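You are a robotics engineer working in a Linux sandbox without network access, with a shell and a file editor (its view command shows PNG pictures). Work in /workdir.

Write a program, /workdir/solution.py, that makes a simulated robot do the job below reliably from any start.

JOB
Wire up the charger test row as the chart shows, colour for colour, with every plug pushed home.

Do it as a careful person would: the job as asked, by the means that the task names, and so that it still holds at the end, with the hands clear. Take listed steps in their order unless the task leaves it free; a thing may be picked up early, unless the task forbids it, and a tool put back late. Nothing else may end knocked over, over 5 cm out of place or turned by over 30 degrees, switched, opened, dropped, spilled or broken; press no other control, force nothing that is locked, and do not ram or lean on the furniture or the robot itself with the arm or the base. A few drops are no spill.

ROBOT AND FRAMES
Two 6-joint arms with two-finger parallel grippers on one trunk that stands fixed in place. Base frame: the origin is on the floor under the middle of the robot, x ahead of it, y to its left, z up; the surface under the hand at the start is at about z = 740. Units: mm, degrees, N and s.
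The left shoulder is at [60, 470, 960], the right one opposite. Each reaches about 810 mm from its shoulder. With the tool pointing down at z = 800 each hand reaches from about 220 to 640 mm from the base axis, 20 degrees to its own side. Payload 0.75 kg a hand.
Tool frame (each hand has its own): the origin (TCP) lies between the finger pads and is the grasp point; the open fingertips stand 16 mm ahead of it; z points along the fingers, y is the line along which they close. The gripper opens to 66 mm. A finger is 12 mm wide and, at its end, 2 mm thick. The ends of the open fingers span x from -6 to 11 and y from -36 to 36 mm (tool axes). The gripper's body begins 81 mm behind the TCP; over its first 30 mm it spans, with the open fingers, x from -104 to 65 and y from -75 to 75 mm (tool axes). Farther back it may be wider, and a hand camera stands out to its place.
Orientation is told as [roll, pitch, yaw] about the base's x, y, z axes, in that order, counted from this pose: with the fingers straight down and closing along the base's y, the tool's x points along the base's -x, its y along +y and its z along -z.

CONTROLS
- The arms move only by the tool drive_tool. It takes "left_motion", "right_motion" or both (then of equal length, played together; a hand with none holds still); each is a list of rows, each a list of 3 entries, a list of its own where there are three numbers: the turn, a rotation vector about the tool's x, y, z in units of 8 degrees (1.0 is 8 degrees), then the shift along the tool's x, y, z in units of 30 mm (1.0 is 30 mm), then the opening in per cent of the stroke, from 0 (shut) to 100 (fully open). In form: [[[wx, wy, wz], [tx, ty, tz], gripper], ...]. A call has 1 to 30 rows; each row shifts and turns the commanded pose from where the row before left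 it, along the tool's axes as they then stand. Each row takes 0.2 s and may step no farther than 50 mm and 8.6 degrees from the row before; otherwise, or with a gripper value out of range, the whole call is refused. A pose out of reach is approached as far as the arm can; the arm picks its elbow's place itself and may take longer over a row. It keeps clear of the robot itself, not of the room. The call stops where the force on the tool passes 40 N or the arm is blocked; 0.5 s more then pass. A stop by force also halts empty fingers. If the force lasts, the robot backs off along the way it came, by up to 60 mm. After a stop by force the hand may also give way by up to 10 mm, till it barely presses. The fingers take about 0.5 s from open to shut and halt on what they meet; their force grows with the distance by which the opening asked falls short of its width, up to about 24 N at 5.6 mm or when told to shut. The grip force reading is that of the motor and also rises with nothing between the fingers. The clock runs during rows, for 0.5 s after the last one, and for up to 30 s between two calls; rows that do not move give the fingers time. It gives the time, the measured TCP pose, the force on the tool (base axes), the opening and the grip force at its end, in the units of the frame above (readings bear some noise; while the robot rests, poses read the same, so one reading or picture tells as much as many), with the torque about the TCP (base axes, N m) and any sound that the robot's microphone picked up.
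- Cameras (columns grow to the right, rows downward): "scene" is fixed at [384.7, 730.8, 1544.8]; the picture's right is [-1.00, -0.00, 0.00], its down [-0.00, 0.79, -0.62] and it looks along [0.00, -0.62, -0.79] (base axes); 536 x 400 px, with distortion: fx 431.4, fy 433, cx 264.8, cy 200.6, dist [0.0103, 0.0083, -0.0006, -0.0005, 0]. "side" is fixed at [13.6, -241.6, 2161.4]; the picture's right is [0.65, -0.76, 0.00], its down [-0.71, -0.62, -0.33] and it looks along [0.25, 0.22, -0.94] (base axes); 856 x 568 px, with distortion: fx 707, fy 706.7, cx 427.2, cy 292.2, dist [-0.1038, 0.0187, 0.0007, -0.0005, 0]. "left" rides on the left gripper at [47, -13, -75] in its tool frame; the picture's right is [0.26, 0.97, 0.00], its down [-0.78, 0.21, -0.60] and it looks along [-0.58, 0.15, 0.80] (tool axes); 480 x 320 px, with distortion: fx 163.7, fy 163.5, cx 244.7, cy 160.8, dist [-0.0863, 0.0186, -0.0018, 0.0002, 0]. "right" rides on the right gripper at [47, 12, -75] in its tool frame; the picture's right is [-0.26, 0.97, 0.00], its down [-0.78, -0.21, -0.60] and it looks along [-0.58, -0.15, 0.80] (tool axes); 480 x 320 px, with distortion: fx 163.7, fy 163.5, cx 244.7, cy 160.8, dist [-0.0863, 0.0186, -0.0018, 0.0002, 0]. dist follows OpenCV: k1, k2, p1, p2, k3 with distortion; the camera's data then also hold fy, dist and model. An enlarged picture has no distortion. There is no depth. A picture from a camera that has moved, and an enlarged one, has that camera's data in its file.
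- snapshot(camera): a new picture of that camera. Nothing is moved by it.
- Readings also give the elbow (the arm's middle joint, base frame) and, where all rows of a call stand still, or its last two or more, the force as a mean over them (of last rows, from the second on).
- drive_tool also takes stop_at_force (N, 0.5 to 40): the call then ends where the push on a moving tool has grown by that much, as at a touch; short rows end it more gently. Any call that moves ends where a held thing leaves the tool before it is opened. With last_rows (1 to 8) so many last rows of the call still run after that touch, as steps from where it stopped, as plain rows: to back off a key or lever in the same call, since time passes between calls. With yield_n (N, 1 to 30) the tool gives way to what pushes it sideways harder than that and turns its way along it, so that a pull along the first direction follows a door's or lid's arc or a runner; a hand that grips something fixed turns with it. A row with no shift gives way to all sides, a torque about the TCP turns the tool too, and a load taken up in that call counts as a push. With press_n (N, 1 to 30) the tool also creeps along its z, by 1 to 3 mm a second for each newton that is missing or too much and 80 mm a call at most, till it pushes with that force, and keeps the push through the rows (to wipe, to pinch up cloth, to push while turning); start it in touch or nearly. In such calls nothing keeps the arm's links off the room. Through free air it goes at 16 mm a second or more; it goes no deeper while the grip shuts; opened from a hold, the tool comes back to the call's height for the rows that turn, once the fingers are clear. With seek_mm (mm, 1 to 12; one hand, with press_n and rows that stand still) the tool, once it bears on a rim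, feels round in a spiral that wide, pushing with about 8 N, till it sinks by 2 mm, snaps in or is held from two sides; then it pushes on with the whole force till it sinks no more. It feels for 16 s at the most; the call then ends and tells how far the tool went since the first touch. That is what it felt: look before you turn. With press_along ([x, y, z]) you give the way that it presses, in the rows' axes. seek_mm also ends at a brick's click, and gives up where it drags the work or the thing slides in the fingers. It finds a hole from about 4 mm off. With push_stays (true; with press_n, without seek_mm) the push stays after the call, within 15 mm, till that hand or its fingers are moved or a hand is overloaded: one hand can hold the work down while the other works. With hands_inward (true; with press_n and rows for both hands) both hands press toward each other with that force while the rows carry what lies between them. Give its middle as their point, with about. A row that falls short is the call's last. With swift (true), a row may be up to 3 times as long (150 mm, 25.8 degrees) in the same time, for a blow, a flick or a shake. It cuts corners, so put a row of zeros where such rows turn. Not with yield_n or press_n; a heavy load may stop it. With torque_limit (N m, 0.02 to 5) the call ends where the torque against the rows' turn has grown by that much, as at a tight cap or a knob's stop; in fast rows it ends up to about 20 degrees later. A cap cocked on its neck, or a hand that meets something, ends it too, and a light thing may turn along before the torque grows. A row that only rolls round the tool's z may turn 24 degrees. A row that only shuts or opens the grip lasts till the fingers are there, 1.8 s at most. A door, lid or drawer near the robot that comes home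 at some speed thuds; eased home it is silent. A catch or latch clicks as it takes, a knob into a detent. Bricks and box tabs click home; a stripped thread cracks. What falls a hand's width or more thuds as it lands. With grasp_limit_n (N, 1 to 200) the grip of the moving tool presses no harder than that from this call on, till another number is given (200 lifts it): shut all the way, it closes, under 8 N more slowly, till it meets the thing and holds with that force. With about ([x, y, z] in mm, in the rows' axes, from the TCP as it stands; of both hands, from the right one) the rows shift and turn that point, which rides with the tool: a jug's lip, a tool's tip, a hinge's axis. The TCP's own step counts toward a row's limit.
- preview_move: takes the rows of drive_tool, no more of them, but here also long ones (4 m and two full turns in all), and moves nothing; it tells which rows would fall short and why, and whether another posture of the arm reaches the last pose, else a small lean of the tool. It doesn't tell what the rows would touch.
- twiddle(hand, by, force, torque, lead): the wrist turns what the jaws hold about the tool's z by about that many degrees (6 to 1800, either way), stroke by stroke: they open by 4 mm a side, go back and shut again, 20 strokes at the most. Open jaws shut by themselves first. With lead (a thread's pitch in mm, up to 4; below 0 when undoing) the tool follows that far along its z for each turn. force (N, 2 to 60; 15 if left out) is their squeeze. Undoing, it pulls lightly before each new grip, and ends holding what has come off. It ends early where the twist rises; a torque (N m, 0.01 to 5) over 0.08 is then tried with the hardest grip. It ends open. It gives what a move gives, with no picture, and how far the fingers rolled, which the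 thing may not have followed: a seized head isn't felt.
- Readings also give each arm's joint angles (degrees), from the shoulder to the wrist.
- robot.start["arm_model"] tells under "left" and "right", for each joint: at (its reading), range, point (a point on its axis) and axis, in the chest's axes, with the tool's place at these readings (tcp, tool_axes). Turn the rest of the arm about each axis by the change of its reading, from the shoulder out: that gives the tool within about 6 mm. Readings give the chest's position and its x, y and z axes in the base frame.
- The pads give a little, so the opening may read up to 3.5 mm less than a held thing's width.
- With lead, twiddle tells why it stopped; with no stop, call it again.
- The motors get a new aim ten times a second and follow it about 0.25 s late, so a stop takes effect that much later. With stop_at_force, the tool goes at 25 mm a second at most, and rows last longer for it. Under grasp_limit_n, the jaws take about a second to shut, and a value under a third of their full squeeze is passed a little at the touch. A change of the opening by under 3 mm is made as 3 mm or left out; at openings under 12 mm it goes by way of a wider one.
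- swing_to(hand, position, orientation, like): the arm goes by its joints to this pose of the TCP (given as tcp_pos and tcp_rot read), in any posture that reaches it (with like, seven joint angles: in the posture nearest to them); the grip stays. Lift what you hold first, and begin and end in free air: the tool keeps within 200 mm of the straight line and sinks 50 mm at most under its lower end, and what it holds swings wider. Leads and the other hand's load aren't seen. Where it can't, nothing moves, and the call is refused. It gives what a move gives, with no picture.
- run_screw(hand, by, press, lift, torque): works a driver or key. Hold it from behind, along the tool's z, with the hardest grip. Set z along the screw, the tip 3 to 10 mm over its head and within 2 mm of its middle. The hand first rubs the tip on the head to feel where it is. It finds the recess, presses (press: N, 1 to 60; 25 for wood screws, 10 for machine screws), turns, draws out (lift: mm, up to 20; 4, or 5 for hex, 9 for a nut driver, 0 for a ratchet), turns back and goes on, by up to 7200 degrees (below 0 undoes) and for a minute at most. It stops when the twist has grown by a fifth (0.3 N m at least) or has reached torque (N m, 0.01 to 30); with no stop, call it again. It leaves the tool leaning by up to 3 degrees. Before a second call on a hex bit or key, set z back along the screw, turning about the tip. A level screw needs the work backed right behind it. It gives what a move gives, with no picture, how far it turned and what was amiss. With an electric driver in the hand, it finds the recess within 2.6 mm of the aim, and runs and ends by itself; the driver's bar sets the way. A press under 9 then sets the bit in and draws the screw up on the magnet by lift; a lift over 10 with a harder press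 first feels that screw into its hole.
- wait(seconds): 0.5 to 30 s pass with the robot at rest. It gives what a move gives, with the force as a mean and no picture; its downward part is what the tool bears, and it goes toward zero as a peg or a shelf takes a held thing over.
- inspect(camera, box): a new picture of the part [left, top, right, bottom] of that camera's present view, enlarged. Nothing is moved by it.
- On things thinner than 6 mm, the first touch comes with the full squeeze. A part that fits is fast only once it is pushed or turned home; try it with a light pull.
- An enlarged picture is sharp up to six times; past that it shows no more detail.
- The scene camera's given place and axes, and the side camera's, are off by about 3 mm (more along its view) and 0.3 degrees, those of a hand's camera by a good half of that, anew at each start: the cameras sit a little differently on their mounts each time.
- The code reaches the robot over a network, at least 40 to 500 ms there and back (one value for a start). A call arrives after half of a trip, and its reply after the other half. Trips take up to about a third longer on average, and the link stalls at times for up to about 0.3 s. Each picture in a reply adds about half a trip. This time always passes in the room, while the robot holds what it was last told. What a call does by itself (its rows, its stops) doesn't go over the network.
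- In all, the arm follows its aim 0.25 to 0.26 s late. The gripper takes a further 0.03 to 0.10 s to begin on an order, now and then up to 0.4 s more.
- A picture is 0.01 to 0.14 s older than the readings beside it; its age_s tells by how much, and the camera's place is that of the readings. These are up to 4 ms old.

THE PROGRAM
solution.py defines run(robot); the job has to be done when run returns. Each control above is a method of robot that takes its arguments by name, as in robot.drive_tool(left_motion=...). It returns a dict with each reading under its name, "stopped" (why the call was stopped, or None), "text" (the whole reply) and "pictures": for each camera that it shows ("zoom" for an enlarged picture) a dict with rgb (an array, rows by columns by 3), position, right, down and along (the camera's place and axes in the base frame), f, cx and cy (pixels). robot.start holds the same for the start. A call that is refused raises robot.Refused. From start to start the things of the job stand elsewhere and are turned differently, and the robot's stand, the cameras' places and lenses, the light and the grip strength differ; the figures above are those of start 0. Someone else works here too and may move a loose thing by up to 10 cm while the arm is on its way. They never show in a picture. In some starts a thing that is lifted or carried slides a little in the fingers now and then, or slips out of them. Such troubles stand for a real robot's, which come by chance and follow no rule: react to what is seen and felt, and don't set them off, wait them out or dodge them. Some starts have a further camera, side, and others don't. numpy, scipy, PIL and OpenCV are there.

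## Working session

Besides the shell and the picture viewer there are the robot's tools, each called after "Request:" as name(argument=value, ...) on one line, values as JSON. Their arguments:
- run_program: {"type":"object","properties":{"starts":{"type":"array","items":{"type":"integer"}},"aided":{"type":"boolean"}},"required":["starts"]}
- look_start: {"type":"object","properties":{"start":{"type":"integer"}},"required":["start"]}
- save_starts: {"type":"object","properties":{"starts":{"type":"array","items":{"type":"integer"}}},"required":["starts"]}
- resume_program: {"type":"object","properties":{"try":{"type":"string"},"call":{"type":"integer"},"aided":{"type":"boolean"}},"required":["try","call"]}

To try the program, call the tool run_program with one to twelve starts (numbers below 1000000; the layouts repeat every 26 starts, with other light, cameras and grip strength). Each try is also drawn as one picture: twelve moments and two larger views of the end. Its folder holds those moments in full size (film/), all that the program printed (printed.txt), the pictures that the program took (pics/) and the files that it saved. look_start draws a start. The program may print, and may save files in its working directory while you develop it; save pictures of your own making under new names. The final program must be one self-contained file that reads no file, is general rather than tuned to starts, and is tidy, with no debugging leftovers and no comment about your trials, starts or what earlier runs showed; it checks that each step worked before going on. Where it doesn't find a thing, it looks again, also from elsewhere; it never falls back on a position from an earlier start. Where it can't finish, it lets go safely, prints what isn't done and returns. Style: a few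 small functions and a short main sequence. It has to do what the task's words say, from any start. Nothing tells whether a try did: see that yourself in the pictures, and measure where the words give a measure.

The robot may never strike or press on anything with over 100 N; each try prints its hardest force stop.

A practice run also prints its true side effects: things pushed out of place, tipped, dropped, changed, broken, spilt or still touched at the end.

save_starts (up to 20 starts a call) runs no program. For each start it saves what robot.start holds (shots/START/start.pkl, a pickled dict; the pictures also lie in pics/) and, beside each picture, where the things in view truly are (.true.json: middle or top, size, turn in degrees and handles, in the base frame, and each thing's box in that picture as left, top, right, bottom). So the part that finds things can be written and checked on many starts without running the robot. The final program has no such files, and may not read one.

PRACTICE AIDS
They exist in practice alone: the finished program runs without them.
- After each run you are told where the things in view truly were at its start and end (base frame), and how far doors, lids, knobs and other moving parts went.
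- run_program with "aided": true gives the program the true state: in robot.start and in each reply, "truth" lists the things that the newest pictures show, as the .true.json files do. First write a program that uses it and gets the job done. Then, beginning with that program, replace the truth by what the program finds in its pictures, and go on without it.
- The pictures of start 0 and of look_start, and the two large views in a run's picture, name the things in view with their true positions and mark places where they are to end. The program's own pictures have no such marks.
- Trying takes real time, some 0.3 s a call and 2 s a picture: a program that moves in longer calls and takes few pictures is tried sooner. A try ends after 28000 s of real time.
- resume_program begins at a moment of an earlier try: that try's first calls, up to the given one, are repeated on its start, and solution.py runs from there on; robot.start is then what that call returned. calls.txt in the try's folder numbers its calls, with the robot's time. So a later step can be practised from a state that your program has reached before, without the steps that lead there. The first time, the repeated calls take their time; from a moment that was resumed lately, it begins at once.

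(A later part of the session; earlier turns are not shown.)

View /workdir/m.png

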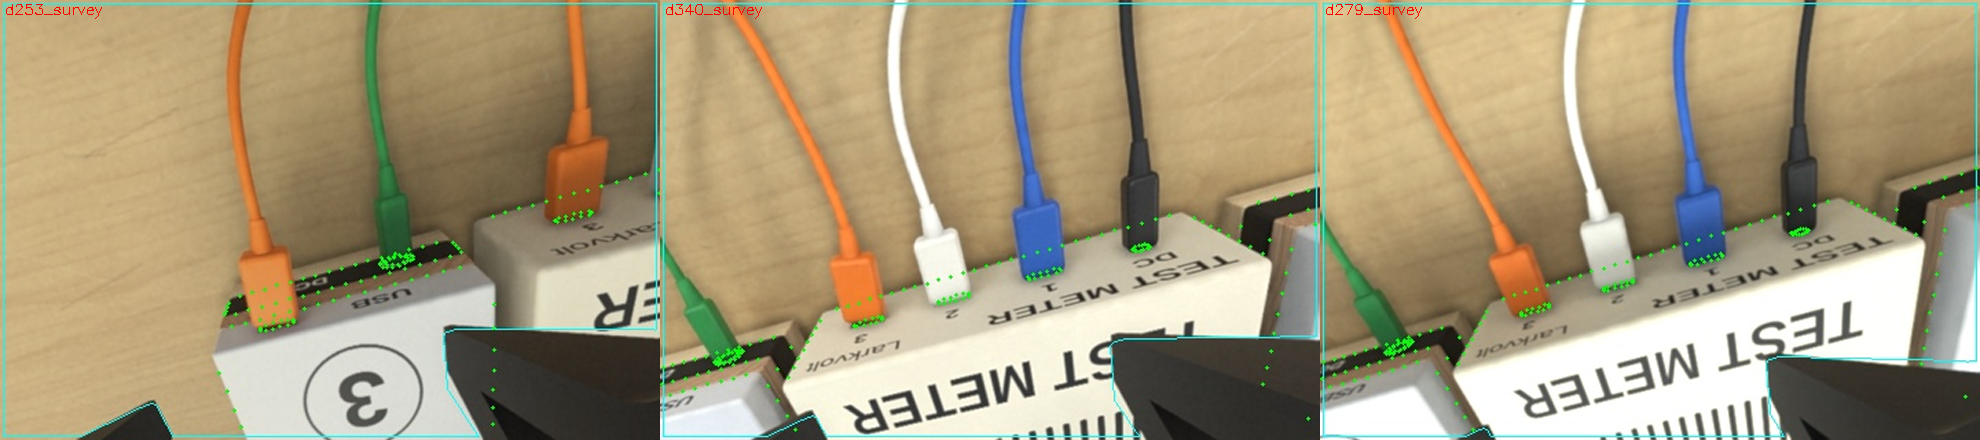

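View /workdir/runs/036_start42/film.png

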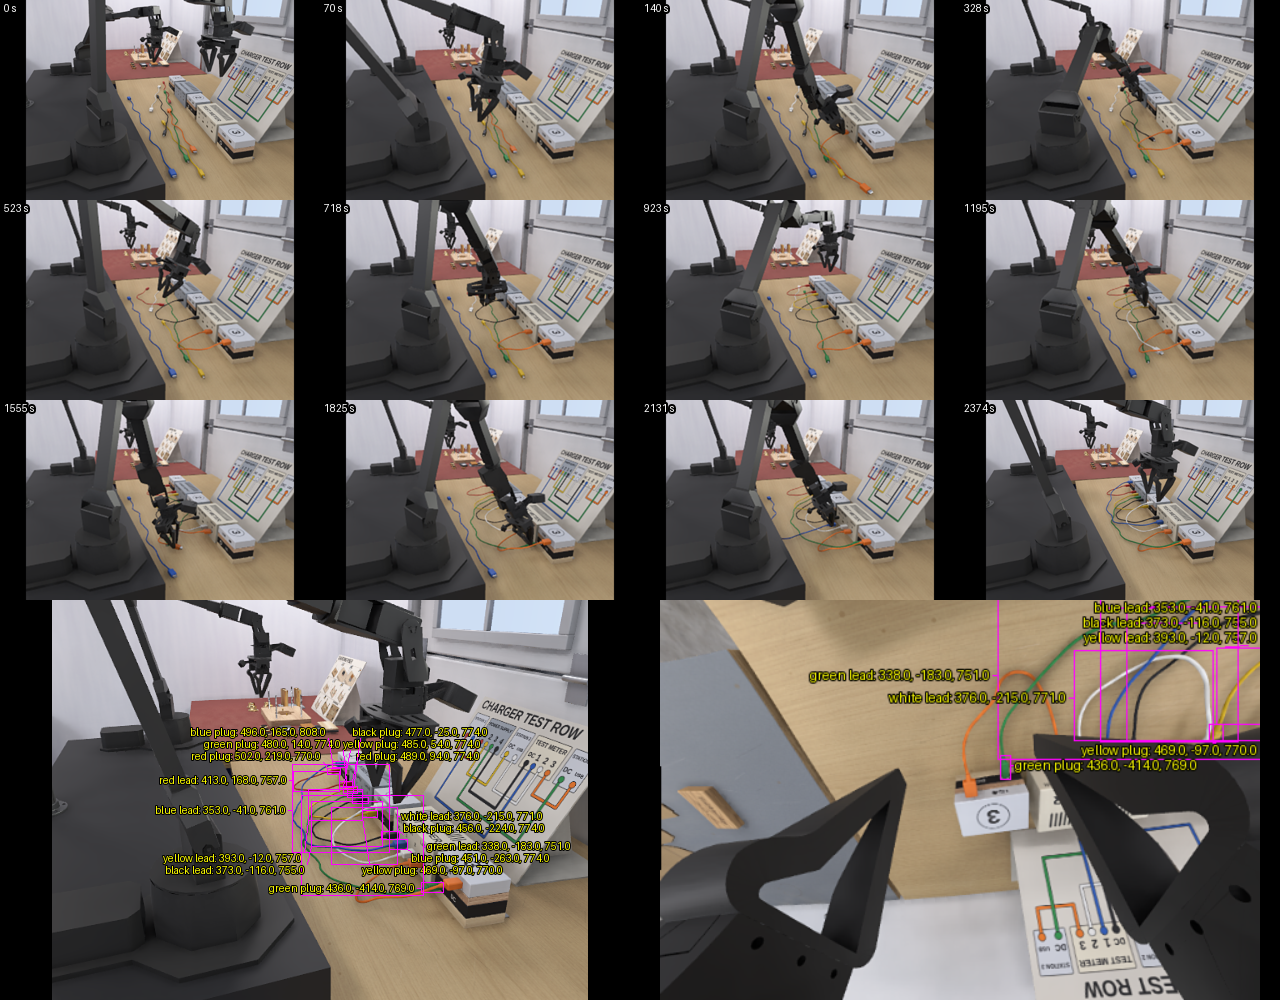

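```bash
cd /workdir && wc -l src/*.py && cat build.sh && sed -n 1,330p src/job.py
```

```text
   278 src/arm.py
   192 src/geo.py
  1078 src/job.py
   183 src/model.py
   409 src/vision.py
  2140 total
#!/bin/bash
# dev build (with logging) by default; "./build.sh final" strips the lines marked #D
cd /workdir; S="src/geo.py src/model.py src/vision.py src/arm.py src/job.py"
if [ "$1" = final ]; then cat $S | grep -v '#D$' > solution.py; else cat $S dbg.py "$@" > solution.py; fi
cat $S dbg.py libx.py | sed "s/LOG=open('o.txt','w')/LOG=sys.stdout/" > lib.py
python3 -m py_compile solution.py


# ---------------------------------------------------------------- planning

MOST_TRIES = 26                                         # for one socket
WEDGE = 6.0                                             # an opening that neither pinches nor gathers cords
PINCH = 16.0                                            # the opening with which the fingers come down around a cord
Job = namedtuple('Job', 'colour socket plug hoist')     # hoist: None, or how the lead is lifted clear and laid anew
Hoist = namedtuple('Hoist', 'arm spot')                 # spot is where the held plug is at the end of that
Way = namedtuple('Way', 'cost kind arm tilt held')      # held is the pose of what is taken in the tool's frame
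NO_WAY = Way(np.inf, None, None, None, None)


def cheapest(ways):
    return min([NO_WAY, *ways], key=first)


def jaws(colour, held=np.eye(4)):
    """The opening with which the fingers come down around a plug's body, or its neck if it is to be held there."""
    return PINCH if apply(inverse(held), 12 * Z)[0] < NECK + 4 else 2 * half_size(colour)[1] + 11


@lru_cache(None)
def hold(tilt, roll=0, along=-1, depth=4.8, yaw=0):
    """A plug's pose in the tool's frame: the hand leans back by tilt and aside by roll,
    and its fingertips reach depth below the plug's axis."""
    axes = euler(roll, 0, 0) @ euler(0, -tilt, yaw) @ FINGERS_DOWN
    lowest = (corners((-6.2, -12, 16.3), (6.2, 12, 16.3)) @ axes.T)[:, 2].min()
    return inverse(pose(along * X - axes[:, 2] * (lowest + depth) / axes[2, 2], axes))


def is_in_socket(plug):
    return plug[2, 3] > 22 and plug[0, 3] > -TIP - 3


def unrolled(plug):
    return rolled(plug, -roll_of(plug))


def twist(held, period=180):
    """How far the pads are rolled about a held plug's axis from lying flat on its sides."""
    return wrapped(np.degrees(np.arctan2(held[1, 2], held[1, 1])), period)


def tilt_of(held):
    return np.degrees(np.arctan2(held[2, 0], -held[0, 0]))


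def upright(held, colour):
    """Of the poses in which a held plug looks the same, the one with its top toward the hand."""
    return min((rolled(held, roll) for roll in range(0, 360, period(colour))), key=lambda T: T[0, 0] * T[1, 1])


def misfit(held, colour, opening):
    """How far the opening of the fingers is from what they would read on a plug held like this."""
    return abs(3 + 2 * (half_size(colour) - 2) @ abs(held[1, :3]) - opening)


def pinched(held, colour, opening):
    """The poses that a plug may have once the pads have shut on it, the likeliest first."""
    ahead = unit(held[:3, 0] * [1, 0, 1])
    held = pose(held[:3, 3] * [1, 0, 1], turn(np.cross(held[:3, 0], ahead)) @ held[:3, :3])
    flat = round(twist(held, 90))
    poses = [upright(rolled(held, roll), colour) for roll in {0, flat, flat + 90 * (colour in USB)}]
    return sorted(poses, key=lambda T: misfit(T, colour, opening))


class Cell:
    """The robot and what is known of its workplace."""

    def __init__(self, robot):
        self.calibration = Calibration()
        self.arms = [Arm(robot, side, self.calibration) for side in ('left', 'right')]
        self.bench = None           # mapped once the row is found
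        self.wired = set()
        self.hanging = []           # jobs for plugs that are in their sockets but not home
        self.tries = Counter()      # by socket, and failed pushes by socket and arm
        self.fumbles = Counter()    # failed picks in a row, by socket
        self.turns = Counter()      # the way in which a plug was last turned over, by socket
        self.tugs, self.reseats = Counter(), Counter()
        self.visited = {colour: [] for colour in LEADS}         # where each lead has been taken from
        self.active = self.lead = None
        self.on_top = False         # whether the lead in work is known to lie on top of all others

    @property
    def row(self):
        return self.arms[0].errors[0]

    @property
    def obstacles(self):
        return BOXES + [(socket - np.array([42, 9, 7]), socket + np.array([0, 9, 7])) for socket in self.wired]

    def heard(self, sound):
        return sum(arm.sounds.count(sound) for arm in self.arms)

    def open_sockets(self, colour):
        return [socket for socket in CHART[colour] if socket not in self.wired]

    def slack(self, colour, points):
        """How much of a lead is left over when it runs from its wired ends to points."""
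        used = [45 + apart(points, end - 45 * X) for end in set(CHART[colour]) & self.wired]
        return lead_length(colour) - sum(used) if used else np.full(points.shape[:-1], 1000.0)

    def room(self, T, opening):
        """The gap between the fixed things and the hand at a pose or on its way down to it."""
        points = apply(T, hand_points(opening))
        low = points[points[:, 2] < 100]
        near = low[low[:, 0] > -60]
        return min(apply(self.row, low)[:, 0].min(initial=np.inf) - STAND[1][0],
                   points[hand_points(opening)[:, 2] < -10, 2].min() - 4,
                   *(gap_to(near, *box) for box in self.obstacles))

    def effort(self, arm, T, opening, margin=4.0):
        """The cost of bringing a hand down to a pose: infinite if it can't get there."""
        cost = arm.strain(T) + 0.3 * arm.strain(raised(T, 70))
        room = self.room(T, opening) if cost < np.inf else 0
        return cost + max(0, margin + 4 - room) / 6 if room > margin else np.inf

    def use(self, arm):
        """Give one arm the room over the bench."""
        if self.active not in (None, arm):
            self.active.park()
        self.active = arm
        return arm

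    def note(self, view):
        """Put a view on the map. What looks like a finished lead beyond its reach is a shadow."""
        self.bench.paint(view, self.row, self.obstacles)
        for colour in LEADS:
            if not self.open_sockets(colour):
                own = self.bench.own(colour)
                own[own] = self.slack(colour, Bench.POINTS[own]) < -50
                self.bench.cells[own] = BARE


def best_roll(cell, arm, held, colour, socket):
    """Cost and roll of the easiest way to push a held plug into its socket."""
    opening, plumb = 2 * half_size(colour)[1] + 4, -twist(held)
    rolls = [0] if colour in USB else plumb + np.array([0, -12, 12, -24, 24])
    efforts = [cell.effort(arm, seated(socket, roll) @ inverse(held), opening, margin=0.5) for roll in rolls]
    return min((effort + abs(roll - plumb) / 30, roll) for effort, roll in zip(efforts, rolls))


def insertions(cell, colour, socket):
    """The hands and holds with which a socket can be served, if not far worse than the best."""
    ways = []
    for arm, tilt in product(cell.arms, (20, 25, 30, 35, 39)):
        cost = best_roll(cell, arm, hold(tilt), colour, socket)[0] + 1.5 * cell.tries[socket, arm]
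        ways.append(Way(cost + abs(tilt - 31) / 25, 'insert', arm, tilt, hold(tilt)))
    return [way for way in ways if way.cost < cheapest(ways).cost + 1.2]


def direct_way(cell, job, ways):
    """The easiest of these ways for a plug as it lies. A rolled one is taken high up, with the hand rolled too."""
    roll, options = roll_of(job.plug), []
    leans = {0, int(np.clip(roll / 2, -24, 24)) * (abs(roll) > 8)}
    shallow = abs(roll) > 8 or cell.bench.clutter(job.colour, job.plug) > 0.02
    for way, lean in product(ways, leans):
        held = hold(way.tilt, lean, depth=2.5 + abs(lean) / 5) if shallow else way.held
        T = unrolled(job.plug) @ inverse(held)
        effort = cell.effort(way.arm, T, jaws(job.colour))
        winds = effort < 2.5 and not job.hoist and way.arm.winds(T, seated(job.socket) @ inverse(way.held))
        if effort < 2.5 and abs(roll - lean) < 27 and not winds:
            options.append(way._replace(cost=way.cost + 0.5 * effort + abs(roll - lean) / 20, held=held))
    return cheapest(options)


def staging_way(cell, colour, plug, arms):
    """The easiest grasp of any kind. Among other leads the fingertips stay above their cords."""
    along = min((-1, -7, 6), key=lambda along: cell.bench.clutter(colour, plug, along) + abs(along + 1) / 150)
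    depth = 2.0 if cell.bench.clutter(colour, plug, along) > 0.02 else 4.8
    ways, best = [], (roll_of(plug) if abs(roll_of(plug)) < 52 else wrapped(roll_of(plug), 90)) / 2
    for arm, tilt, roll, yaw in product(arms, (5, 20, 35), (0, -12, 12, -22, 22), (0, 180)):
        held = hold(tilt, roll, along, max(depth, min(5.5, abs(roll) / 4)), yaw)
        cost = cell.effort(arm, unrolled(plug) @ inverse(held), jaws(colour))
        ways.append(Way(cost + abs(roll - best) / 15 + yaw / 120 + abs(tilt - 20) / 60, 'stage', arm, tilt, held))
    return cheapest(ways)


def turning_way(cell, job):
    """The easiest grasp at the round neck of a plug on its side, with the hand rolled so that it can lay it flat.
    A plug that has rolled back is turned the other way."""
    ways = []
    for arm, tilt, roll, yaw in product(cell.arms, (0, 10, 20), (-32, -24, 24, 32), (0, 180)):
        held = hold(-tilt if yaw else tilt, roll, NECK, 3 + abs(roll) / 5 + tilt / 10, yaw)
        left = abs(wrapped(roll_of(job.plug) - roll, 180))
        cost = cell.effort(arm, unrolled(job.plug) @ inverse(held), PINCH) if left < 80 else np.inf
        again = twist(held) * cell.turns[job.socket] > 0
        ways.append(Way(cost + left / 15 + abs(tilt - 10) / 30 + 2.5 * again, 'turn', arm, tilt, held))
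    return cheapest(way for way in ways if way.cost < 9.5)


def plan(cell, job):
    """How to take a plug: straight for its socket if that can be done, else to lay it somewhere better."""
    clear = cell.bench.clutter(job.colour, job.plug) < 0.04 + 0.025 * cell.tries[job.socket]
    way, arms = NO_WAY, [job.hoist.arm] if job.hoist else cell.arms
    if clear and cell.fumbles[job.socket] % 4 < 2:
        way = direct_way(cell, job, [way for way in insertions(cell, job.colour, job.socket) if way.arm in arms])
    if job.colour in USB and abs(roll_of(job.plug)) > 50 and cell.fumbles[job.socket] % 4 < 2:
        way = turning_way(cell, job)
    return way if way.kind else staging_way(cell, job.colour, job.plug, arms)


def may_tug(cell, job):
    return not is_in_socket(job.plug) and cell.tugs[job.socket] < 2 + cell.tries[job.socket] // 4


def is_buried(cell, job):
    """Whether a plug lies under another lead, or has proved too hard to take where it is."""
    patience = 0 if cell.bench.neighbours(job.colour, job.plug) else 2
    return cell.bench.cover(job.colour, job.plug) > 0.07 or cell.fumbles[job.socket] > patience


def tugging_way(cell, colour, point, known):
    """A way to pinch a lead's cord near a point, where no other lies, and the piece of cord that it is for.
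    The piece must also lie on a known track: one that shows in the same place from two sides is not in the air."""
    bench, pieces = cell.bench, []
    shunned = [(end, 110) for end in set(CHART[colour]) & cell.wired] + [(T[:3, 3], 35) for T in bench.plugs(colour)]
    foreign, track = bench.foreign(colour), cv2.dilate(np.uint8(known), np.ones((3, 3)))
    lattices = [np.outer(size, np.linspace(-1, 1, 19)) for size in ((9, 11), (22, 18))]
    for piece in bench.cord_pieces(colour):
        near, far = (bench.share(foreign, piece, *lattice) for lattice in lattices)
        if near < 0.02 and all(distance(piece[:3, 3], place) > radius for place, radius in shunned):
            strayed = 1 - bench.share(track, piece, np.linspace(-10, 10, 11), [0])
            tried = sum(distance(piece[:3, 3], place) < 25 for place in cell.visited[colour])
            pieces.append((distance(piece[:3, 3], point) / 40 + 8 * far + 3 * strayed + 1.5 * tried, piece))
    best = NO_WAY, None
    for cost, piece in sorted(pieces, key=first):
        if cost > best[0].cost:
            break
        for arm, tilt, roll, yaw in product(cell.arms, (2, 12), (0, -14, 14), (0, 180)):
            held = hold(tilt, roll, 0, CORD, yaw)
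            total = cost + cell.effort(arm, piece @ inverse(held), PINCH) + abs(roll) / 10 + tilt / 30
            if total < best[0].cost:
                best = Way(total, 'tug', arm, tilt, held), piece
    return best


def trailed(start, goals, end):
    """Where a plug comes to lie (x, y, yaw) when its cord is drawn straight from a start to each of these goals."""
    trail, ends = distance(start[:2], end[:2]), np.tile(end[:2], (len(goals), 1))
    for pinch in np.linspace(start[:2], goals[:, :2], 12):
        ahead = unit(ends - pinch)
        ends = pinch + ahead * np.minimum(trail, np.linalg.norm(ends - pinch, axis=1, keepdims=True))
    return np.c_[ends, np.degrees(np.arctan2(ahead[:, 1], ahead[:, 0]))]


def tug_shift(cell, job, way, piece, end):
    """The level shift of a pinched piece of cord that best draws the lead's end to an open place."""
    start, colour = piece[:3, 3], job.colour
    shifts = np.array([size * euler(0, 0, angle) @ X for size, angle in product(range(40, 161, 20), range(0, 360, 15))])
    goals = start + shifts
    places = trailed(start, goals, end)
    drawn = apart(places, end)
    swing = wrapped(places[:, 2] - np.degrees(np.arctan2(*(end - start)[1::-1])))
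    path = np.linspace(np.r_[start[:2], 0], np.c_[goals[:, :2], places[:, 2]], 10)
    crossed = np.mean([crowding(cell, colour, step) for step in path], axis=0)
    costs = (25 * crowding(cell, colour, places) + (8 * crossed + 0.3) * np.linalg.norm(shifts, axis=1) / 60
             + np.maximum(0, 45 - drawn) / 8 + np.maximum(0, abs(places[:, 0] + 160) - 50) / 20 + (swing / 70) ** 2
             + abs(places[:, 1] - job.socket[1]) / 400)
    allowed = (abs(goals[:, 0] + 155) < 85) & (cell.slack(colour, goals) > distance(start, end) + 20)
    best = np.inf, np.zeros(3)
    for cost, shift in sorted(zip(costs[allowed], shifts[allowed]), key=first):
        if cost < best[0]:
            effort = cell.effort(way.arm, pose(shift + 10 * Z) @ piece @ inverse(way.held), PINCH)
            best = min(best, (cost + effort / 2, shift), key=first)
    return best[1]


def crowding(cell, colour, places):
    """How much of the room that a plug and the fingers need at these places is taken by other leads."""
    return cell.bench.shares(cell.bench.foreign(colour), places, np.linspace(-24, 28, 14), np.linspace(-30, 30, 16))


def staging_spots(cell, job):
    """Costs and poses of places within the lead's reach where a plug might be laid, the cheapest first.
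    A cord keeps a sharp bend, so the plug should point away from where its cord comes from.
    A lead that no socket holds must not bow out over the bench's edge."""
    colour, socket, plug, hoist = job
    places = np.array(list(product(range(-240, -90, 20), range(-440, 441, 20), range(-90, 91, 30))), float)
    places = places[cell.slack(colour, places) > 60]
    shift, trail = (places[:, :2] - apply(plug, -back * X)[:2] for back in (0, 400 if hoist else 120))
    shift, swing = np.linalg.norm(shift, axis=1), wrapped(places[:, 2] - heading(plug))
    bend = swing - wrapped(np.degrees(np.arctan2(trail[:, 1], trail[:, 0])) - heading(plug))
    tried = sum(np.exp(-(apart(places, place) / 40) ** 2) for place in cell.visited[colour])
    idle = (shift < 35) & (abs(swing) < 25) & (hoist is None)
    tail = places[:, 0] - 60 - 80 * np.cos(np.radians(places[:, 2]))
    perilous = np.maximum(0, EDGE + 20 - tail) * (len(cell.open_sockets(colour)) == 2)
    costs = (25 * crowding(cell, colour, places) + shift / 200 + (bend / 90) ** 2 + 2 * idle + 0.4 * tried
             + apart(places, socket) / 300 + abs(places[:, 2]) / 200 + perilous / 12)
    return [(costs[i], lying(*places[i])) for i in np.argsort(costs)[:1500]]


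def release_pose(spot, held, colour, lean):
    """The tool's pose that lays a held plug on a spot with the hand rolled by lean."""
    T = rolled(spot, lean - twist(held)) @ inverse(held)
    points = hand_points(jaws(colour, held))
    heights = apply(T, points)[:, 2] - 8 * (points[:, 2] < -10)
    return raised(T, 2.5 - min(heights.min(), underside(T @ held, colour) + 1))


def unhandy(cell, job, spot, ways):
    """A cost for the chance that a plug laid on a spot can't go straight to its socket by one of these ways."""
    jobs = (job._replace(plug=spot @ pose(axes=euler(0, 0, off)), hoist=None) for off in (0, -20, 20))
    return 0.9 * sum(direct_way(cell, turned, ways).cost >= cheapest(ways).cost + 1.2 for turned in jobs)


def staging_pose(cell, job, arm, held):
    """The tool's pose that lays a held plug flat where it can go straight to its socket, or the next best thing."""
    colour, lean, ways = job.colour, twist(held), insertions(cell, job.colour, job.socket)
    start = release_pose(lying(*job.plug[:2, 3], heading(job.plug)), held, colour, 0)
    least, best = np.inf, start
    for cost, spot in staging_spots(cell, job):
        for most, extra in ((45, 0), (20, min(abs(lean) - 20, 25) / 10))[:1 + (abs(lean) > 20)]:
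            if cost + extra < least:
                T = release_pose(spot, held, colour, np.clip(lean, -most, most))
                if cell.effort(arm, T, jaws(colour, held), margin=6) < 2 and not arm.winds(start, T):
                    least, best = min((least, best), (cost + extra + unhandy(cell, job, spot, ways), T), key=first)
    return best


def aloft(arm, held, point, yaw, pitch, turns=(0, -20, 20)):
    """Cost and pose of the tool that holds a plug at a point most easily, about in a direction and tipped up."""
    grip, options = inverse(rolled(held, -twist(held))), []
    for aside, extra in product(turns, (0, -20, 20, 35)):
        T = pose(point, euler(0, -max(0, pitch + extra), yaw + aside)) @ grip
        options.append((arm.strain(T) + abs(aside) / 40 + abs(extra) / 40, T))
        if options[0][0] < 0.5:
            break
    return min(options, key=first)
```

```bash
cd /workdir && sed -n 330,720p src/job.py
```

```text
    return min(options, key=first)


def peeling(arm, held, colour, end):
    """Costs and tool poses along the arc on which a held plug peels its lead off the bench, toward the other end.
    It keeps so far from the edge that a lead which slips falls on the bench."""
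    plug, length, turns = arm.tool @ held, lead_length(colour), (0, -30, 30, -60, 60, -90, 90, -135, 135)
    feet = np.maximum(np.linspace(end, plug[:3, 3], 11)[1:] * [1, 1, 0], [EDGE + 110, -np.inf, 0])
    tops = [aloft(arm, held, foot + (length + 35) * Z, heading(plug), 40, turns) for foot in feet]
    best = np.argmin([cost + i / 2 for i, (cost, _) in enumerate(tops)])
    out, yaw = feet[-1] - feet[best], heading(tops[best][1] @ held)
    return [aloft(arm, held, feet[best] + np.cos(angle) * out + np.sin(angle) * (length - 45) * Z,
                  heading(plug) + wrapped(yaw - heading(plug)) * angle / 2, 40 * np.sin(angle), turns)
            for angle in np.radians((25, 55))] + [tops[best]]


def paying_out(arm, held, colour, spot):
    """Costs and tool poses along the arc on which a hanging lead is laid straight behind a spot for its held plug."""
    radius = lead_length(colour) - 35
    yield aloft(arm, held, apply(spot, [-radius, 0, radius + 70]), heading(spot), 40)
    for angle in (*np.radians((85, 60, 38)), np.arcsin(100 / radius)):
        point = apply(spot, radius * np.array([np.cos(angle) - 1, 0, np.sin(angle)]))
        yield aloft(arm, held, point, heading(spot), 40 * np.sin(angle))


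def laying_sites(cell, job, direct):
    """Costs and poses of both plugs for the lines on which a hanging lead might be laid, the cheapest first."""
    colour, socket, _, _ = job
    length, (other,) = lead_length(colour) - 5, set(CHART[colour]) - {socket}
    ends = np.array(list(product(range(-225, -50, 15), range(-540, 541, 20), range(40, 141, 10))), float)
    ends[:, 2] *= np.sign(other[1] - socket[1])
    angles = np.radians(ends[:, 2])
    spots = ends - np.c_[length * np.cos(angles), length * np.sin(angles), np.full(len(ends), 180)]
    inside = np.all([(abs(p[:, 0] + 142) < 90) & (abs(p[:, 1]) < 550)
                     & (apply(cell.row, p * [1, 1, 0])[:, 0] > STAND[1][0] + 45) for p in (ends, spots)], axis=0)
    ends, spots = ends[inside], spots[inside]
    drag = np.maximum(0, apart(ends, socket - 70 * X) - (length - 55))
    perilous = sum(np.maximum(0, EDGE + 115 - p[:, 0]) for p in (ends, spots))
    costs = (25 * crowding(cell, colour, ends) + (0 if direct else 10) * crowding(cell, colour, spots) + drag / 40
             + apart(ends, other) / 300 + (apart(spots, socket) / 200) ** 2 + perilous / 50)
    return [(costs[i], lying(*spots[i]), lying(*ends[i])) for i in np.argsort(costs)[:1500]]


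def best_laying(cell, job, way):
    """Cost and spot of the held plug for the best line to lay a hanging lead on, with its other plug at hand."""
    other = job._replace(socket=(set(CHART[job.colour]) - {job.socket}).pop())
    ways, best, tried = insertions(cell, job.colour, other.socket), (np.inf, None), 0
    for cost, spot, end in laying_sites(cell, job, way.kind == 'insert'):
        if cost > best[0] or tried == 30:
            break
        arc = paying_out(way.arm, way.held, job.colour, spot)
        if all(effort < 2 for effort, _ in arc):
            best, tried = min(best, (cost + unhandy(cell, other, end, ways), spot), key=first), tried + 1
    return best


def hoisting_job(cell, jobs, sockets):
    """The best job that lifts a lead clear by one of these plugs and takes it toward one of these sockets, or None."""
    colour, options = jobs[0].colour, []
    for (_, _, plug, _), arm, socket in product(jobs, cell.arms, sockets):
        job = Job(colour, socket, plug, Hoist(arm, None))
        way = plan(cell, job)
        if way.kind:
            tried = sum(distance(plug[:3, 3], place) < 25 for place in cell.visited[colour])
            options.append((way.cost + 2.5 * (way.kind != 'insert') + 1.5 * tried + cell.tries[socket] / 2
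                            + 10 * cell.bench.clutter(colour, plug) + 20 * cell.bench.cover(colour, plug), job, way))
    best = np.inf, None
    for cost, job, way in sorted(options, key=first):
        if cost < best[0]:
            more, spot = best_laying(cell, job, way)
            log('   hoist?', job.socket[1], job.plug[:2, 3], way.arm.side, way.kind, round(cost, 1), round(more, 1), spot is not None and pp(spot))  #D
            best = min(best, (cost + more, job._replace(hoist=Hoist(way.arm, spot))), key=first)
    return best[1]


def loose_ends(cell, colour):
    """A job for each loose plug of a lead on the map, else one without a plug for each open socket."""
    sockets = cell.open_sockets(colour)
    plugs = cell.bench.plugs(colour)[:len(sockets)] if sockets else []
    middle = np.mean([plug[1, 3] for plug in plugs]) if len(plugs) > 1 else None
    lefts = [plug[1, 0] > 0 if middle is None else plug[1, 3] > middle for plug in plugs]
    jobs = [Job(colour, sockets[0 if is_left else -1], plug, None) for plug, is_left in zip(plugs, lefts)]
    jobs = jobs or [Job(colour, socket, None, None) for socket in sockets]
    return [job for job in jobs if cell.tries[job.socket] < MOST_TRIES]


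def pull(job):
    """How far a plug's way to its socket draws its lead along. Below 0 it folds the cord back."""
    return (job.socket[1] - job.plug[1, 3]) * (1 if job.socket == CHART[job.colour][0] else -1)


def covered(cell, colour):
    """How much of the loose leads lies where a lead's loop will."""
    (left, right), bench, front = np.array(CHART[colour])[:, 1], cell.bench, -200 if colour in LONG else -150

    def inside(points):
        return (points[..., 0] > front) & (right - 30 < points[..., 1]) & (points[..., 1] < left + 30)

    loose = [other for other in LEADS if other != colour and cell.open_sockets(other)]
    return sum((0.4 if other in LONG else 1) * (min(1, (bench.traced(other) & inside(bench.POINTS)).sum() / 60)
               + sum(inside(plug[:3, 3]) for plug in bench.plugs(other))) for other in loose)


def next_lead(cell):
    """The lead to go on with: a begun one, else the one that will cover least of the others. The long ones go last."""
    def cost(colour):
        sockets = cell.open_sockets(colour)
        tried = max(0, sum(cell.tries[socket] for socket in sockets) - 4)
        return (8 * len(sockets) - (3 + 3 * cell.on_top) * (colour == cell.lead) + 4 * (colour in LONG)
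                + covered(cell, colour) + 1.5 * tried + 2 * (not cell.bench.plugs(colour)))

    return min((colour for colour in LEADS if loose_ends(cell, colour)), key=cost, default=None)


def needs_hoist(cell, job):
    """Whether a loose lead may lie under another, or its other plug is over the edge or would be dragged far."""
    colour, plugs = job.colour, cell.bench.plugs(job.colour)[:2]
    drag = max(distance(plug[:3, 3], job.socket - 70 * X) for plug in plugs) - lead_length(colour)
    under = colour not in LONG or any(cell.bench.touches(colour, other) for other in LEADS if other not in LONG)
    dangles = len(plugs) < 2 and cell.bench.overhangs(colour)
    return len(cell.open_sockets(colour)) == 2 and (drag > 80 or dangles or under and not cell.on_top)


def fresh_start(cell, job):
    """For a plug that is hard to get at or to lay flat: the job that unplugs its lead and hoists it anew, or None."""
    wired = set(CHART[job.colour]) & cell.wired
    if not wired or cell.tries[job.socket] % 8 < 7:
        return None
    cell.tries[job.socket] += 1
    cell.wired -= wired
    hoisting = hoisting_job(cell, [Job(job.colour, end, seated(end), None) for end in wired], wired)
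    if hoisting is None:
        cell.wired |= wired
    return hoisting


def next_job(cell, colour):
    """The end of a lead to go on with, and how."""
    def cost(job):
        by_stand = (cell.row @ job.plug)[0, 3] < STAND[1][0] + 40
        return (10 * cell.bench.clutter(colour, job.plug) - job.plug[0, 3] / 60 + 1.5 * by_stand
                + 1.5 * max(0, cell.tries[job.socket] - 3) - max(0, pull(job)) / 60)

    jobs = loose_ends(cell, colour)
    job = jobs[0] if jobs[0].plug is None else min(jobs, key=cost)
    if job.plug is not None and needs_hoist(cell, job):
        return hoisting_job(cell, jobs, CHART[colour]) or job
    return fresh_start(cell, job) or job


# ---------------------------------------------------------------- looking

def row_guesses(robot):
    """Score and pose in the base frame of the row as each camera shows it, those that most agree on first."""
    found = []
    for camera, picture in robot.start['pictures'].items():
        if camera == 'side': continue  #D
        box = [0, 0, *picture['rgb'].shape[1::-1]]
        found.append(find_row(View(robot.inspect(camera=camera, box=box)['pictures']['zoom'])))
        log('row', camera, found[-1][0], pp(found[-1][1]))  #D

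    def backing(guess):
        return guess[0] ** 2 + sum(score ** 2 for score, row in found if distance(row[:3, 3], guess[1][:3, 3]) < 60)

    return sorted(found, key=backing, reverse=True)


def calibrate(cell):
    """Show each hand's camera the row from several sides. False if one of them doesn't find it."""
    for arm, side in zip(cell.arms, (1, -1)):
        sound = 0
        for x, y, tilt, yaw in ((-110, 280, 5, 0), (-110, 170, 30, -20), (-120, 330, 25, -60), (-130, 220, 20, 50),
                                (-150, 250, 15, 20), (-140, 360, 10, -30), (-160, 140, 25, 0)):
            q = arm.solve(pose([x, side * y, 125], euler(0, -tilt, side * yaw) @ FINGERS_DOWN))
            if sound < 4 and q is not None:
                cell.use(arm).travel(q)
                view = arm.look(balance=True)
                fit = cell.calibration.update(arm, view, span=(7, 3, 2, 2)[sound])
                sound += fit is not None
                log('cal', arm.side, fit and (fit.found, round(fit.share, 2)), arm.errors[1], pp(cell.row))  #D
        if sound < 2:
            return False
    return True


def get_bearings(cell, robot):
    """Find the row and the errors of both arms, and begin the map of the bench. False if the row isn't found."""
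    for _ in range(2):
        for score, row in row_guesses(robot):
            stand_back(cell)
            cell.calibration.restart(row, 9 if score > 0.7 else 25)
            if attempt(cell, calibrate):
                cell.bench = Bench(cell.row)
                return True
        stand_back(cell)
    return False


def overlook(cell, point, zoom, height=290):
    """Look at a point from above, with the hand that gets there more easily, and note what lies there."""
    views = []
    for arm, tilt, aside in product(cell.arms, (5, -10, 20, -25), (0, 0.3, -0.2)):
        sight = np.array([-np.tan(np.radians(tilt + 7)), aside if arm.side == 'left' else -aside, 1])
        camera, axes = point + height * sight, euler(0, -tilt, 0) @ FINGERS_DOWN
        T = pose(camera - axes @ arm.camera[:3, 3], axes)
        blocked = hidden(point[None] - 12 * X, unit(sight)[None], cell.row, BOXES)[0] or camera[0] > -10
        cost = arm.strain(T) + 5 * blocked + 3 * abs(aside) + abs(tilt - 5) / 30 + 0.5 * (arm is not cell.active)
        views.append((cost, arm, T))
    _, arm, T = min(views, key=first)
    cell.bench.stale[cell.bench.within(point, 30)] = False
    cell.use(arm).grip = 66.0
    arm.travel(arm.posture(T))
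    view = arm.look(point, zoom, balance=True)
    cell.calibration.update(arm, view)
    cell.note(view)
    rec_view(arm, view, ('survey', point)); log('  look', point, arm.side); show(view, 'survey', row=True)  #D
    return view


def survey(cell, colour=None):
    """Look over the bench: all of it, or until a plug of this colour turns up."""
    while not (colour and cell.bench.plugs(colour)):
        point = cell.bench.stalest(colour)
        if point is None:
            break
        attempt(cell, overlook, point, 1.7)


def fresh_job(cell):
    """The next job, chosen on a map that is up to date: all over for a new lead, along the cord for a begun one."""
    if cell.hanging:
        return cell.hanging.pop()
    while True:
        colour = next_lead(cell)
        if colour is None:
            return None
        point = cell.bench.stalest() if len(cell.open_sockets(colour)) == 2 else None
        point = cell.bench.stalest(colour, reach=12) if point is None else point
        if point is None:
            cell.lead, cell.on_top = colour, cell.on_top and colour == cell.lead
            return next_job(cell, colour)
        attempt(cell, overlook, point, 1.7)


def sight_plug(view, colour, guesses, reach, least=10):
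    """A loose plug's pose as its outline in a view gives it, or None if the fit has not the least merit asked."""
    guesses = [(inverse(view.pose) @ plug, handicap) for plug, handicap in guesses]
    covariance = spread([reach, reach, 2], np.array([2.2, 1.8, 2.2]) * reach)
    fit = fit_plug(view, colour, guesses, covariance, reach, view.likeness(colour))
    seen = view.pose @ fit.pose
    log('  sight', colour, pp(seen), fit.found, round(fit.share, 2), 'merit', round(fit.merit, 1), 'under', round(underside(seen, colour), 1))  #D
    show(view, 'sight_' + colour, plug=(colour, fit.pose))  #D
    if fit.merit < least or fit.share < 0.45 + least / 100:
        return None
    sight = view.pose[:3, 3] - seen[:3, 3]
    seen = pose(sight / sight[2] * max(0, -underside(seen, colour))) @ seen
    return rolled(unrolled(seen), wrapped(roll_of(seen), period(colour)))


def look_closely(cell, way, target):
    """A picture of a place from where the hand will come down on it."""
    arm = cell.use(way.arm)
    arm.grip = WEDGE
    arm.travel(arm.shifted(arm.posture(target @ inverse(way.held)), 75 * Z))
    view = arm.look(target[:3, 3], 2.2, balance=True)
    cell.note(view)
    rec_view(arm, view, ('close', target))  #D
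    return view


def examine(cell, job):
    """Look again at a plug that is on the map. Gives its pose, taken as level, or None if there is none."""
    colour, plug, way = job.colour, job.plug, plan(cell, job)
    view = look_closely(cell, way, plug) if way.kind else overlook(cell, plug[:3, 3], 3.0)
    eye = view.pose[:3, 3]
    near = [other for other in cell.bench.plugs(colour) if distance(other[:3, 3], plug[:3, 3]) < 25]
    plug = near[0] if near else plug
    reverse = [(T @ pose(axes=euler(0, 0, 180)), handicap + 1) for T, handicap in resting_poses(plug, colour, eye)]
    seen = sight_plug(view, colour, [*resting_poses(plug, colour, eye), *reverse[::5]], 4)
    if seen is None:
        cell.bench.mistaken += [(colour, other[:3, 3]) for other in near[:1]]
        return None
    return pose(seen[:3, 3], euler(roll_of(seen), 0, heading(seen)))


def sight_held(arm, colour, held, slack):
    """A picture of the plug in the fingers, and its pose there: None if it is not as it should be."""
    view = arm.look((arm.tool @ held)[:3, 3] + 8 * X, 4)
    rec_view(arm, view, ('held', colour, held, slack))  #D
    guesses = []
    for T, pitch in product(pinched(held, colour, arm.opening)[:2], (0, -9, 9, -18, 18)):
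        guess = pose(T[:3, 3], euler(0, pitch, 0) @ T[:3, :3])
        end_on = 45 < tilt_of(guess) < 90       # the plug's back alone fits such a pose too well
        guesses.append((inverse(arm.camera) @ guess, abs(pitch) / 8 + misfit(guess, colour, arm.opening) + 15 * end_on))
    likeness = np.maximum(view.likeness(colour), view.sheen(guesses[0][0]))
    fit = fit_plug(view, colour, guesses, spread([slack, 1.5, slack], [2 * slack, 2 * slack, 1]), slack, likeness)
    log('  held', colour, pp(arm.camera @ fit.pose), fit.found, round(fit.share, 2), 'merit', round(fit.merit, 1), 'open', arm.opening, 'moved', between(held, arm.camera @ fit.pose) * [1, 1, 1, 57, 57, 57])  #D
    view.plug = (colour, fit.pose)  #D
    return view, arm.camera @ fit.pose if fit.found >= 8 and fit.share > 0.45 else None


def sight_seated(view, colour, socket):
    """The pose of the plug in a socket, be it home or hanging there askew, or None if there is none."""
    rolls = (0,) if colour in USB else (0, -30, 30)
    plugs = [(pose(-out * X) @ seated(socket, roll), 0) for out, roll in product((0, 5), rolls)]
    plugs += [(pose(socket, euler(0, pitch, yaw)) @ pose(-(BODY + 6) * X), 6)
              for pitch, yaw in product((0, -18), (0, -14, 14, -28, 28))]
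    guesses = [(inverse(view.pose) @ plug, handicap) for plug, handicap in plugs]
    likeness = view.likeness(colour, ['grey'] * (colour == 'black'))
    fit = fit_plug(view, colour, guesses, spread([3, 2, 0.8], [8, 2, 4]), 3, likeness)
    log('CHECK', colour, socket, fit.found, round(fit.share, 2), (view.pose @ fit.pose)[:3, 3] - seated(socket)[:3, 3], rpyof(view.pose @ fit.pose))  #D
    return view.pose @ fit.pose if fit.found > 15 and fit.share > 0.45 else None


def is_home(cell, socket, plug):
    """Whether a plug's body sits against its box. A gap that a firm push has not closed is less likely to be real."""
    return plug is not None and apply(plug, BODY * X)[0] > -0.9 - 0.5 * min(cell.reseats[socket], 2)


def check_socket(cell, colour, socket):
    """Look closely at a socket and note whether its plug is home, only part way in or gone. False if it is gone."""
    plug = sight_seated(overlook(cell, socket - 14 * X, 4, height=170), colour, socket)
    if is_home(cell, socket, plug):
        cell.wired.add(socket)
    else:
        if socket in cell.wired or plug is not None: log('LOST', colour, socket, plug is not None and round(plug[0, 3] + BODY, 1))  #D
        cell.wired.discard(socket)
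        cell.bench.disturb(colour, np.array(socket))
        if plug is not None and cell.tries[socket] < MOST_TRIES:
            cell.hanging.append(Job(colour, socket, rolled(unrolled(plug), wrapped(roll_of(plug), 90)), None))
    return plug is not None


def check_row(cell):
    """Look at every plug that was pushed in, box by box, and more closely if in doubt."""
    for middle in sorted((*STATIONS, SUPPLY, METER), reverse=cell.active.side == 'left'):
        ends = [(colour, end) for colour in LEADS for end in CHART[colour]
                if end in cell.wired and abs(end[1] - middle) < 70]
        if ends:
            view = overlook(cell, np.mean([end for _, end in ends], axis=0) - 22 * X, 2.2, height=200)
            rec_view(cell.active, view, ('check', ends))  #D
            for colour, socket in ends:
                if not is_home(cell, socket, sight_seated(view, colour, socket)):
                    check_socket(cell, colour, socket)
    return True


# ---------------------------------------------------------------- handling

def lower(glide, give=1.2):
    """Bring a gliding hand down onto its target or onto what is in the way. Gives how far above the target it ends."""
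    free = None
    for _ in range(10):
        error = glide.error
        if error[2] < give and np.hypot(*error[:2]) < 2.5:
            break
        glide.step(-error * [1, 1, min(1, max(3, 0.55 * error[2]) / max(error[2], 1e-6))], gain=0.5)
        log('    l', glide.error, glide.push, glide.arm.force)  #D
        if free is None or glide.error[2] < error[2] - 1.5:
            free = glide.lead, glide.push[2], glide.arm.force[2]
        elif glide.push[2] < free[1] - 3.5 or glide.arm.force[2] > free[2] + 10 or np.linalg.norm(glide.arm.force) > 27:
            glide.lead = free[0]
            glide.step(np.zeros(3))
            break
    log('  lowered', glide.error, glide.push)  #D
    return glide.error[2]


def dive(way, plug, opening):
    """Go to just over a plug with the jaws nearly shut, so that they part the cords that hang there, and open them."""
    way.arm.grip = WEDGE
    Glide(way.arm, 10 * Z, plug @ inverse(way.held), 24 * rolled(plug, twist(way.held))[:3, 2])
    way.arm.set_grip(opening)


def lift(arm, held, colour, neighbours=()):
    """Lift a gripped plug. Gives its pose in the tool's frame, and whether that is sure.
    If one of its neighbours comes up with it, it is put back."""
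    start = arm.tool
    arm.shift(25 * Z, 50 * Z - 20 * (start @ held)[:3, 0])
    if arm.opening < 7:
        raise Setback('the fingers are empty')
    view, seen = sight_held(arm, colour, held, 2.5)
    show(view, 'lifted_' + colour, plug=view.plug)  #D
    sighted = inverse(arm.camera) @ (held if seen is None else seen)
    if any(rides_on(view, sighted, colour, other) for other in neighbours):
        lower(Glide(arm, held[:3, 3], start, 14 * Z), give=2)
        raise Setback('another lead has come up with the plug')
    if seen is None or misfit(seen, colour, arm.opening) > 1.8:
        return pinched(held, colour, arm.opening)[0], False
    arm.calibration.centre(arm, sighted[:3, 3])
```

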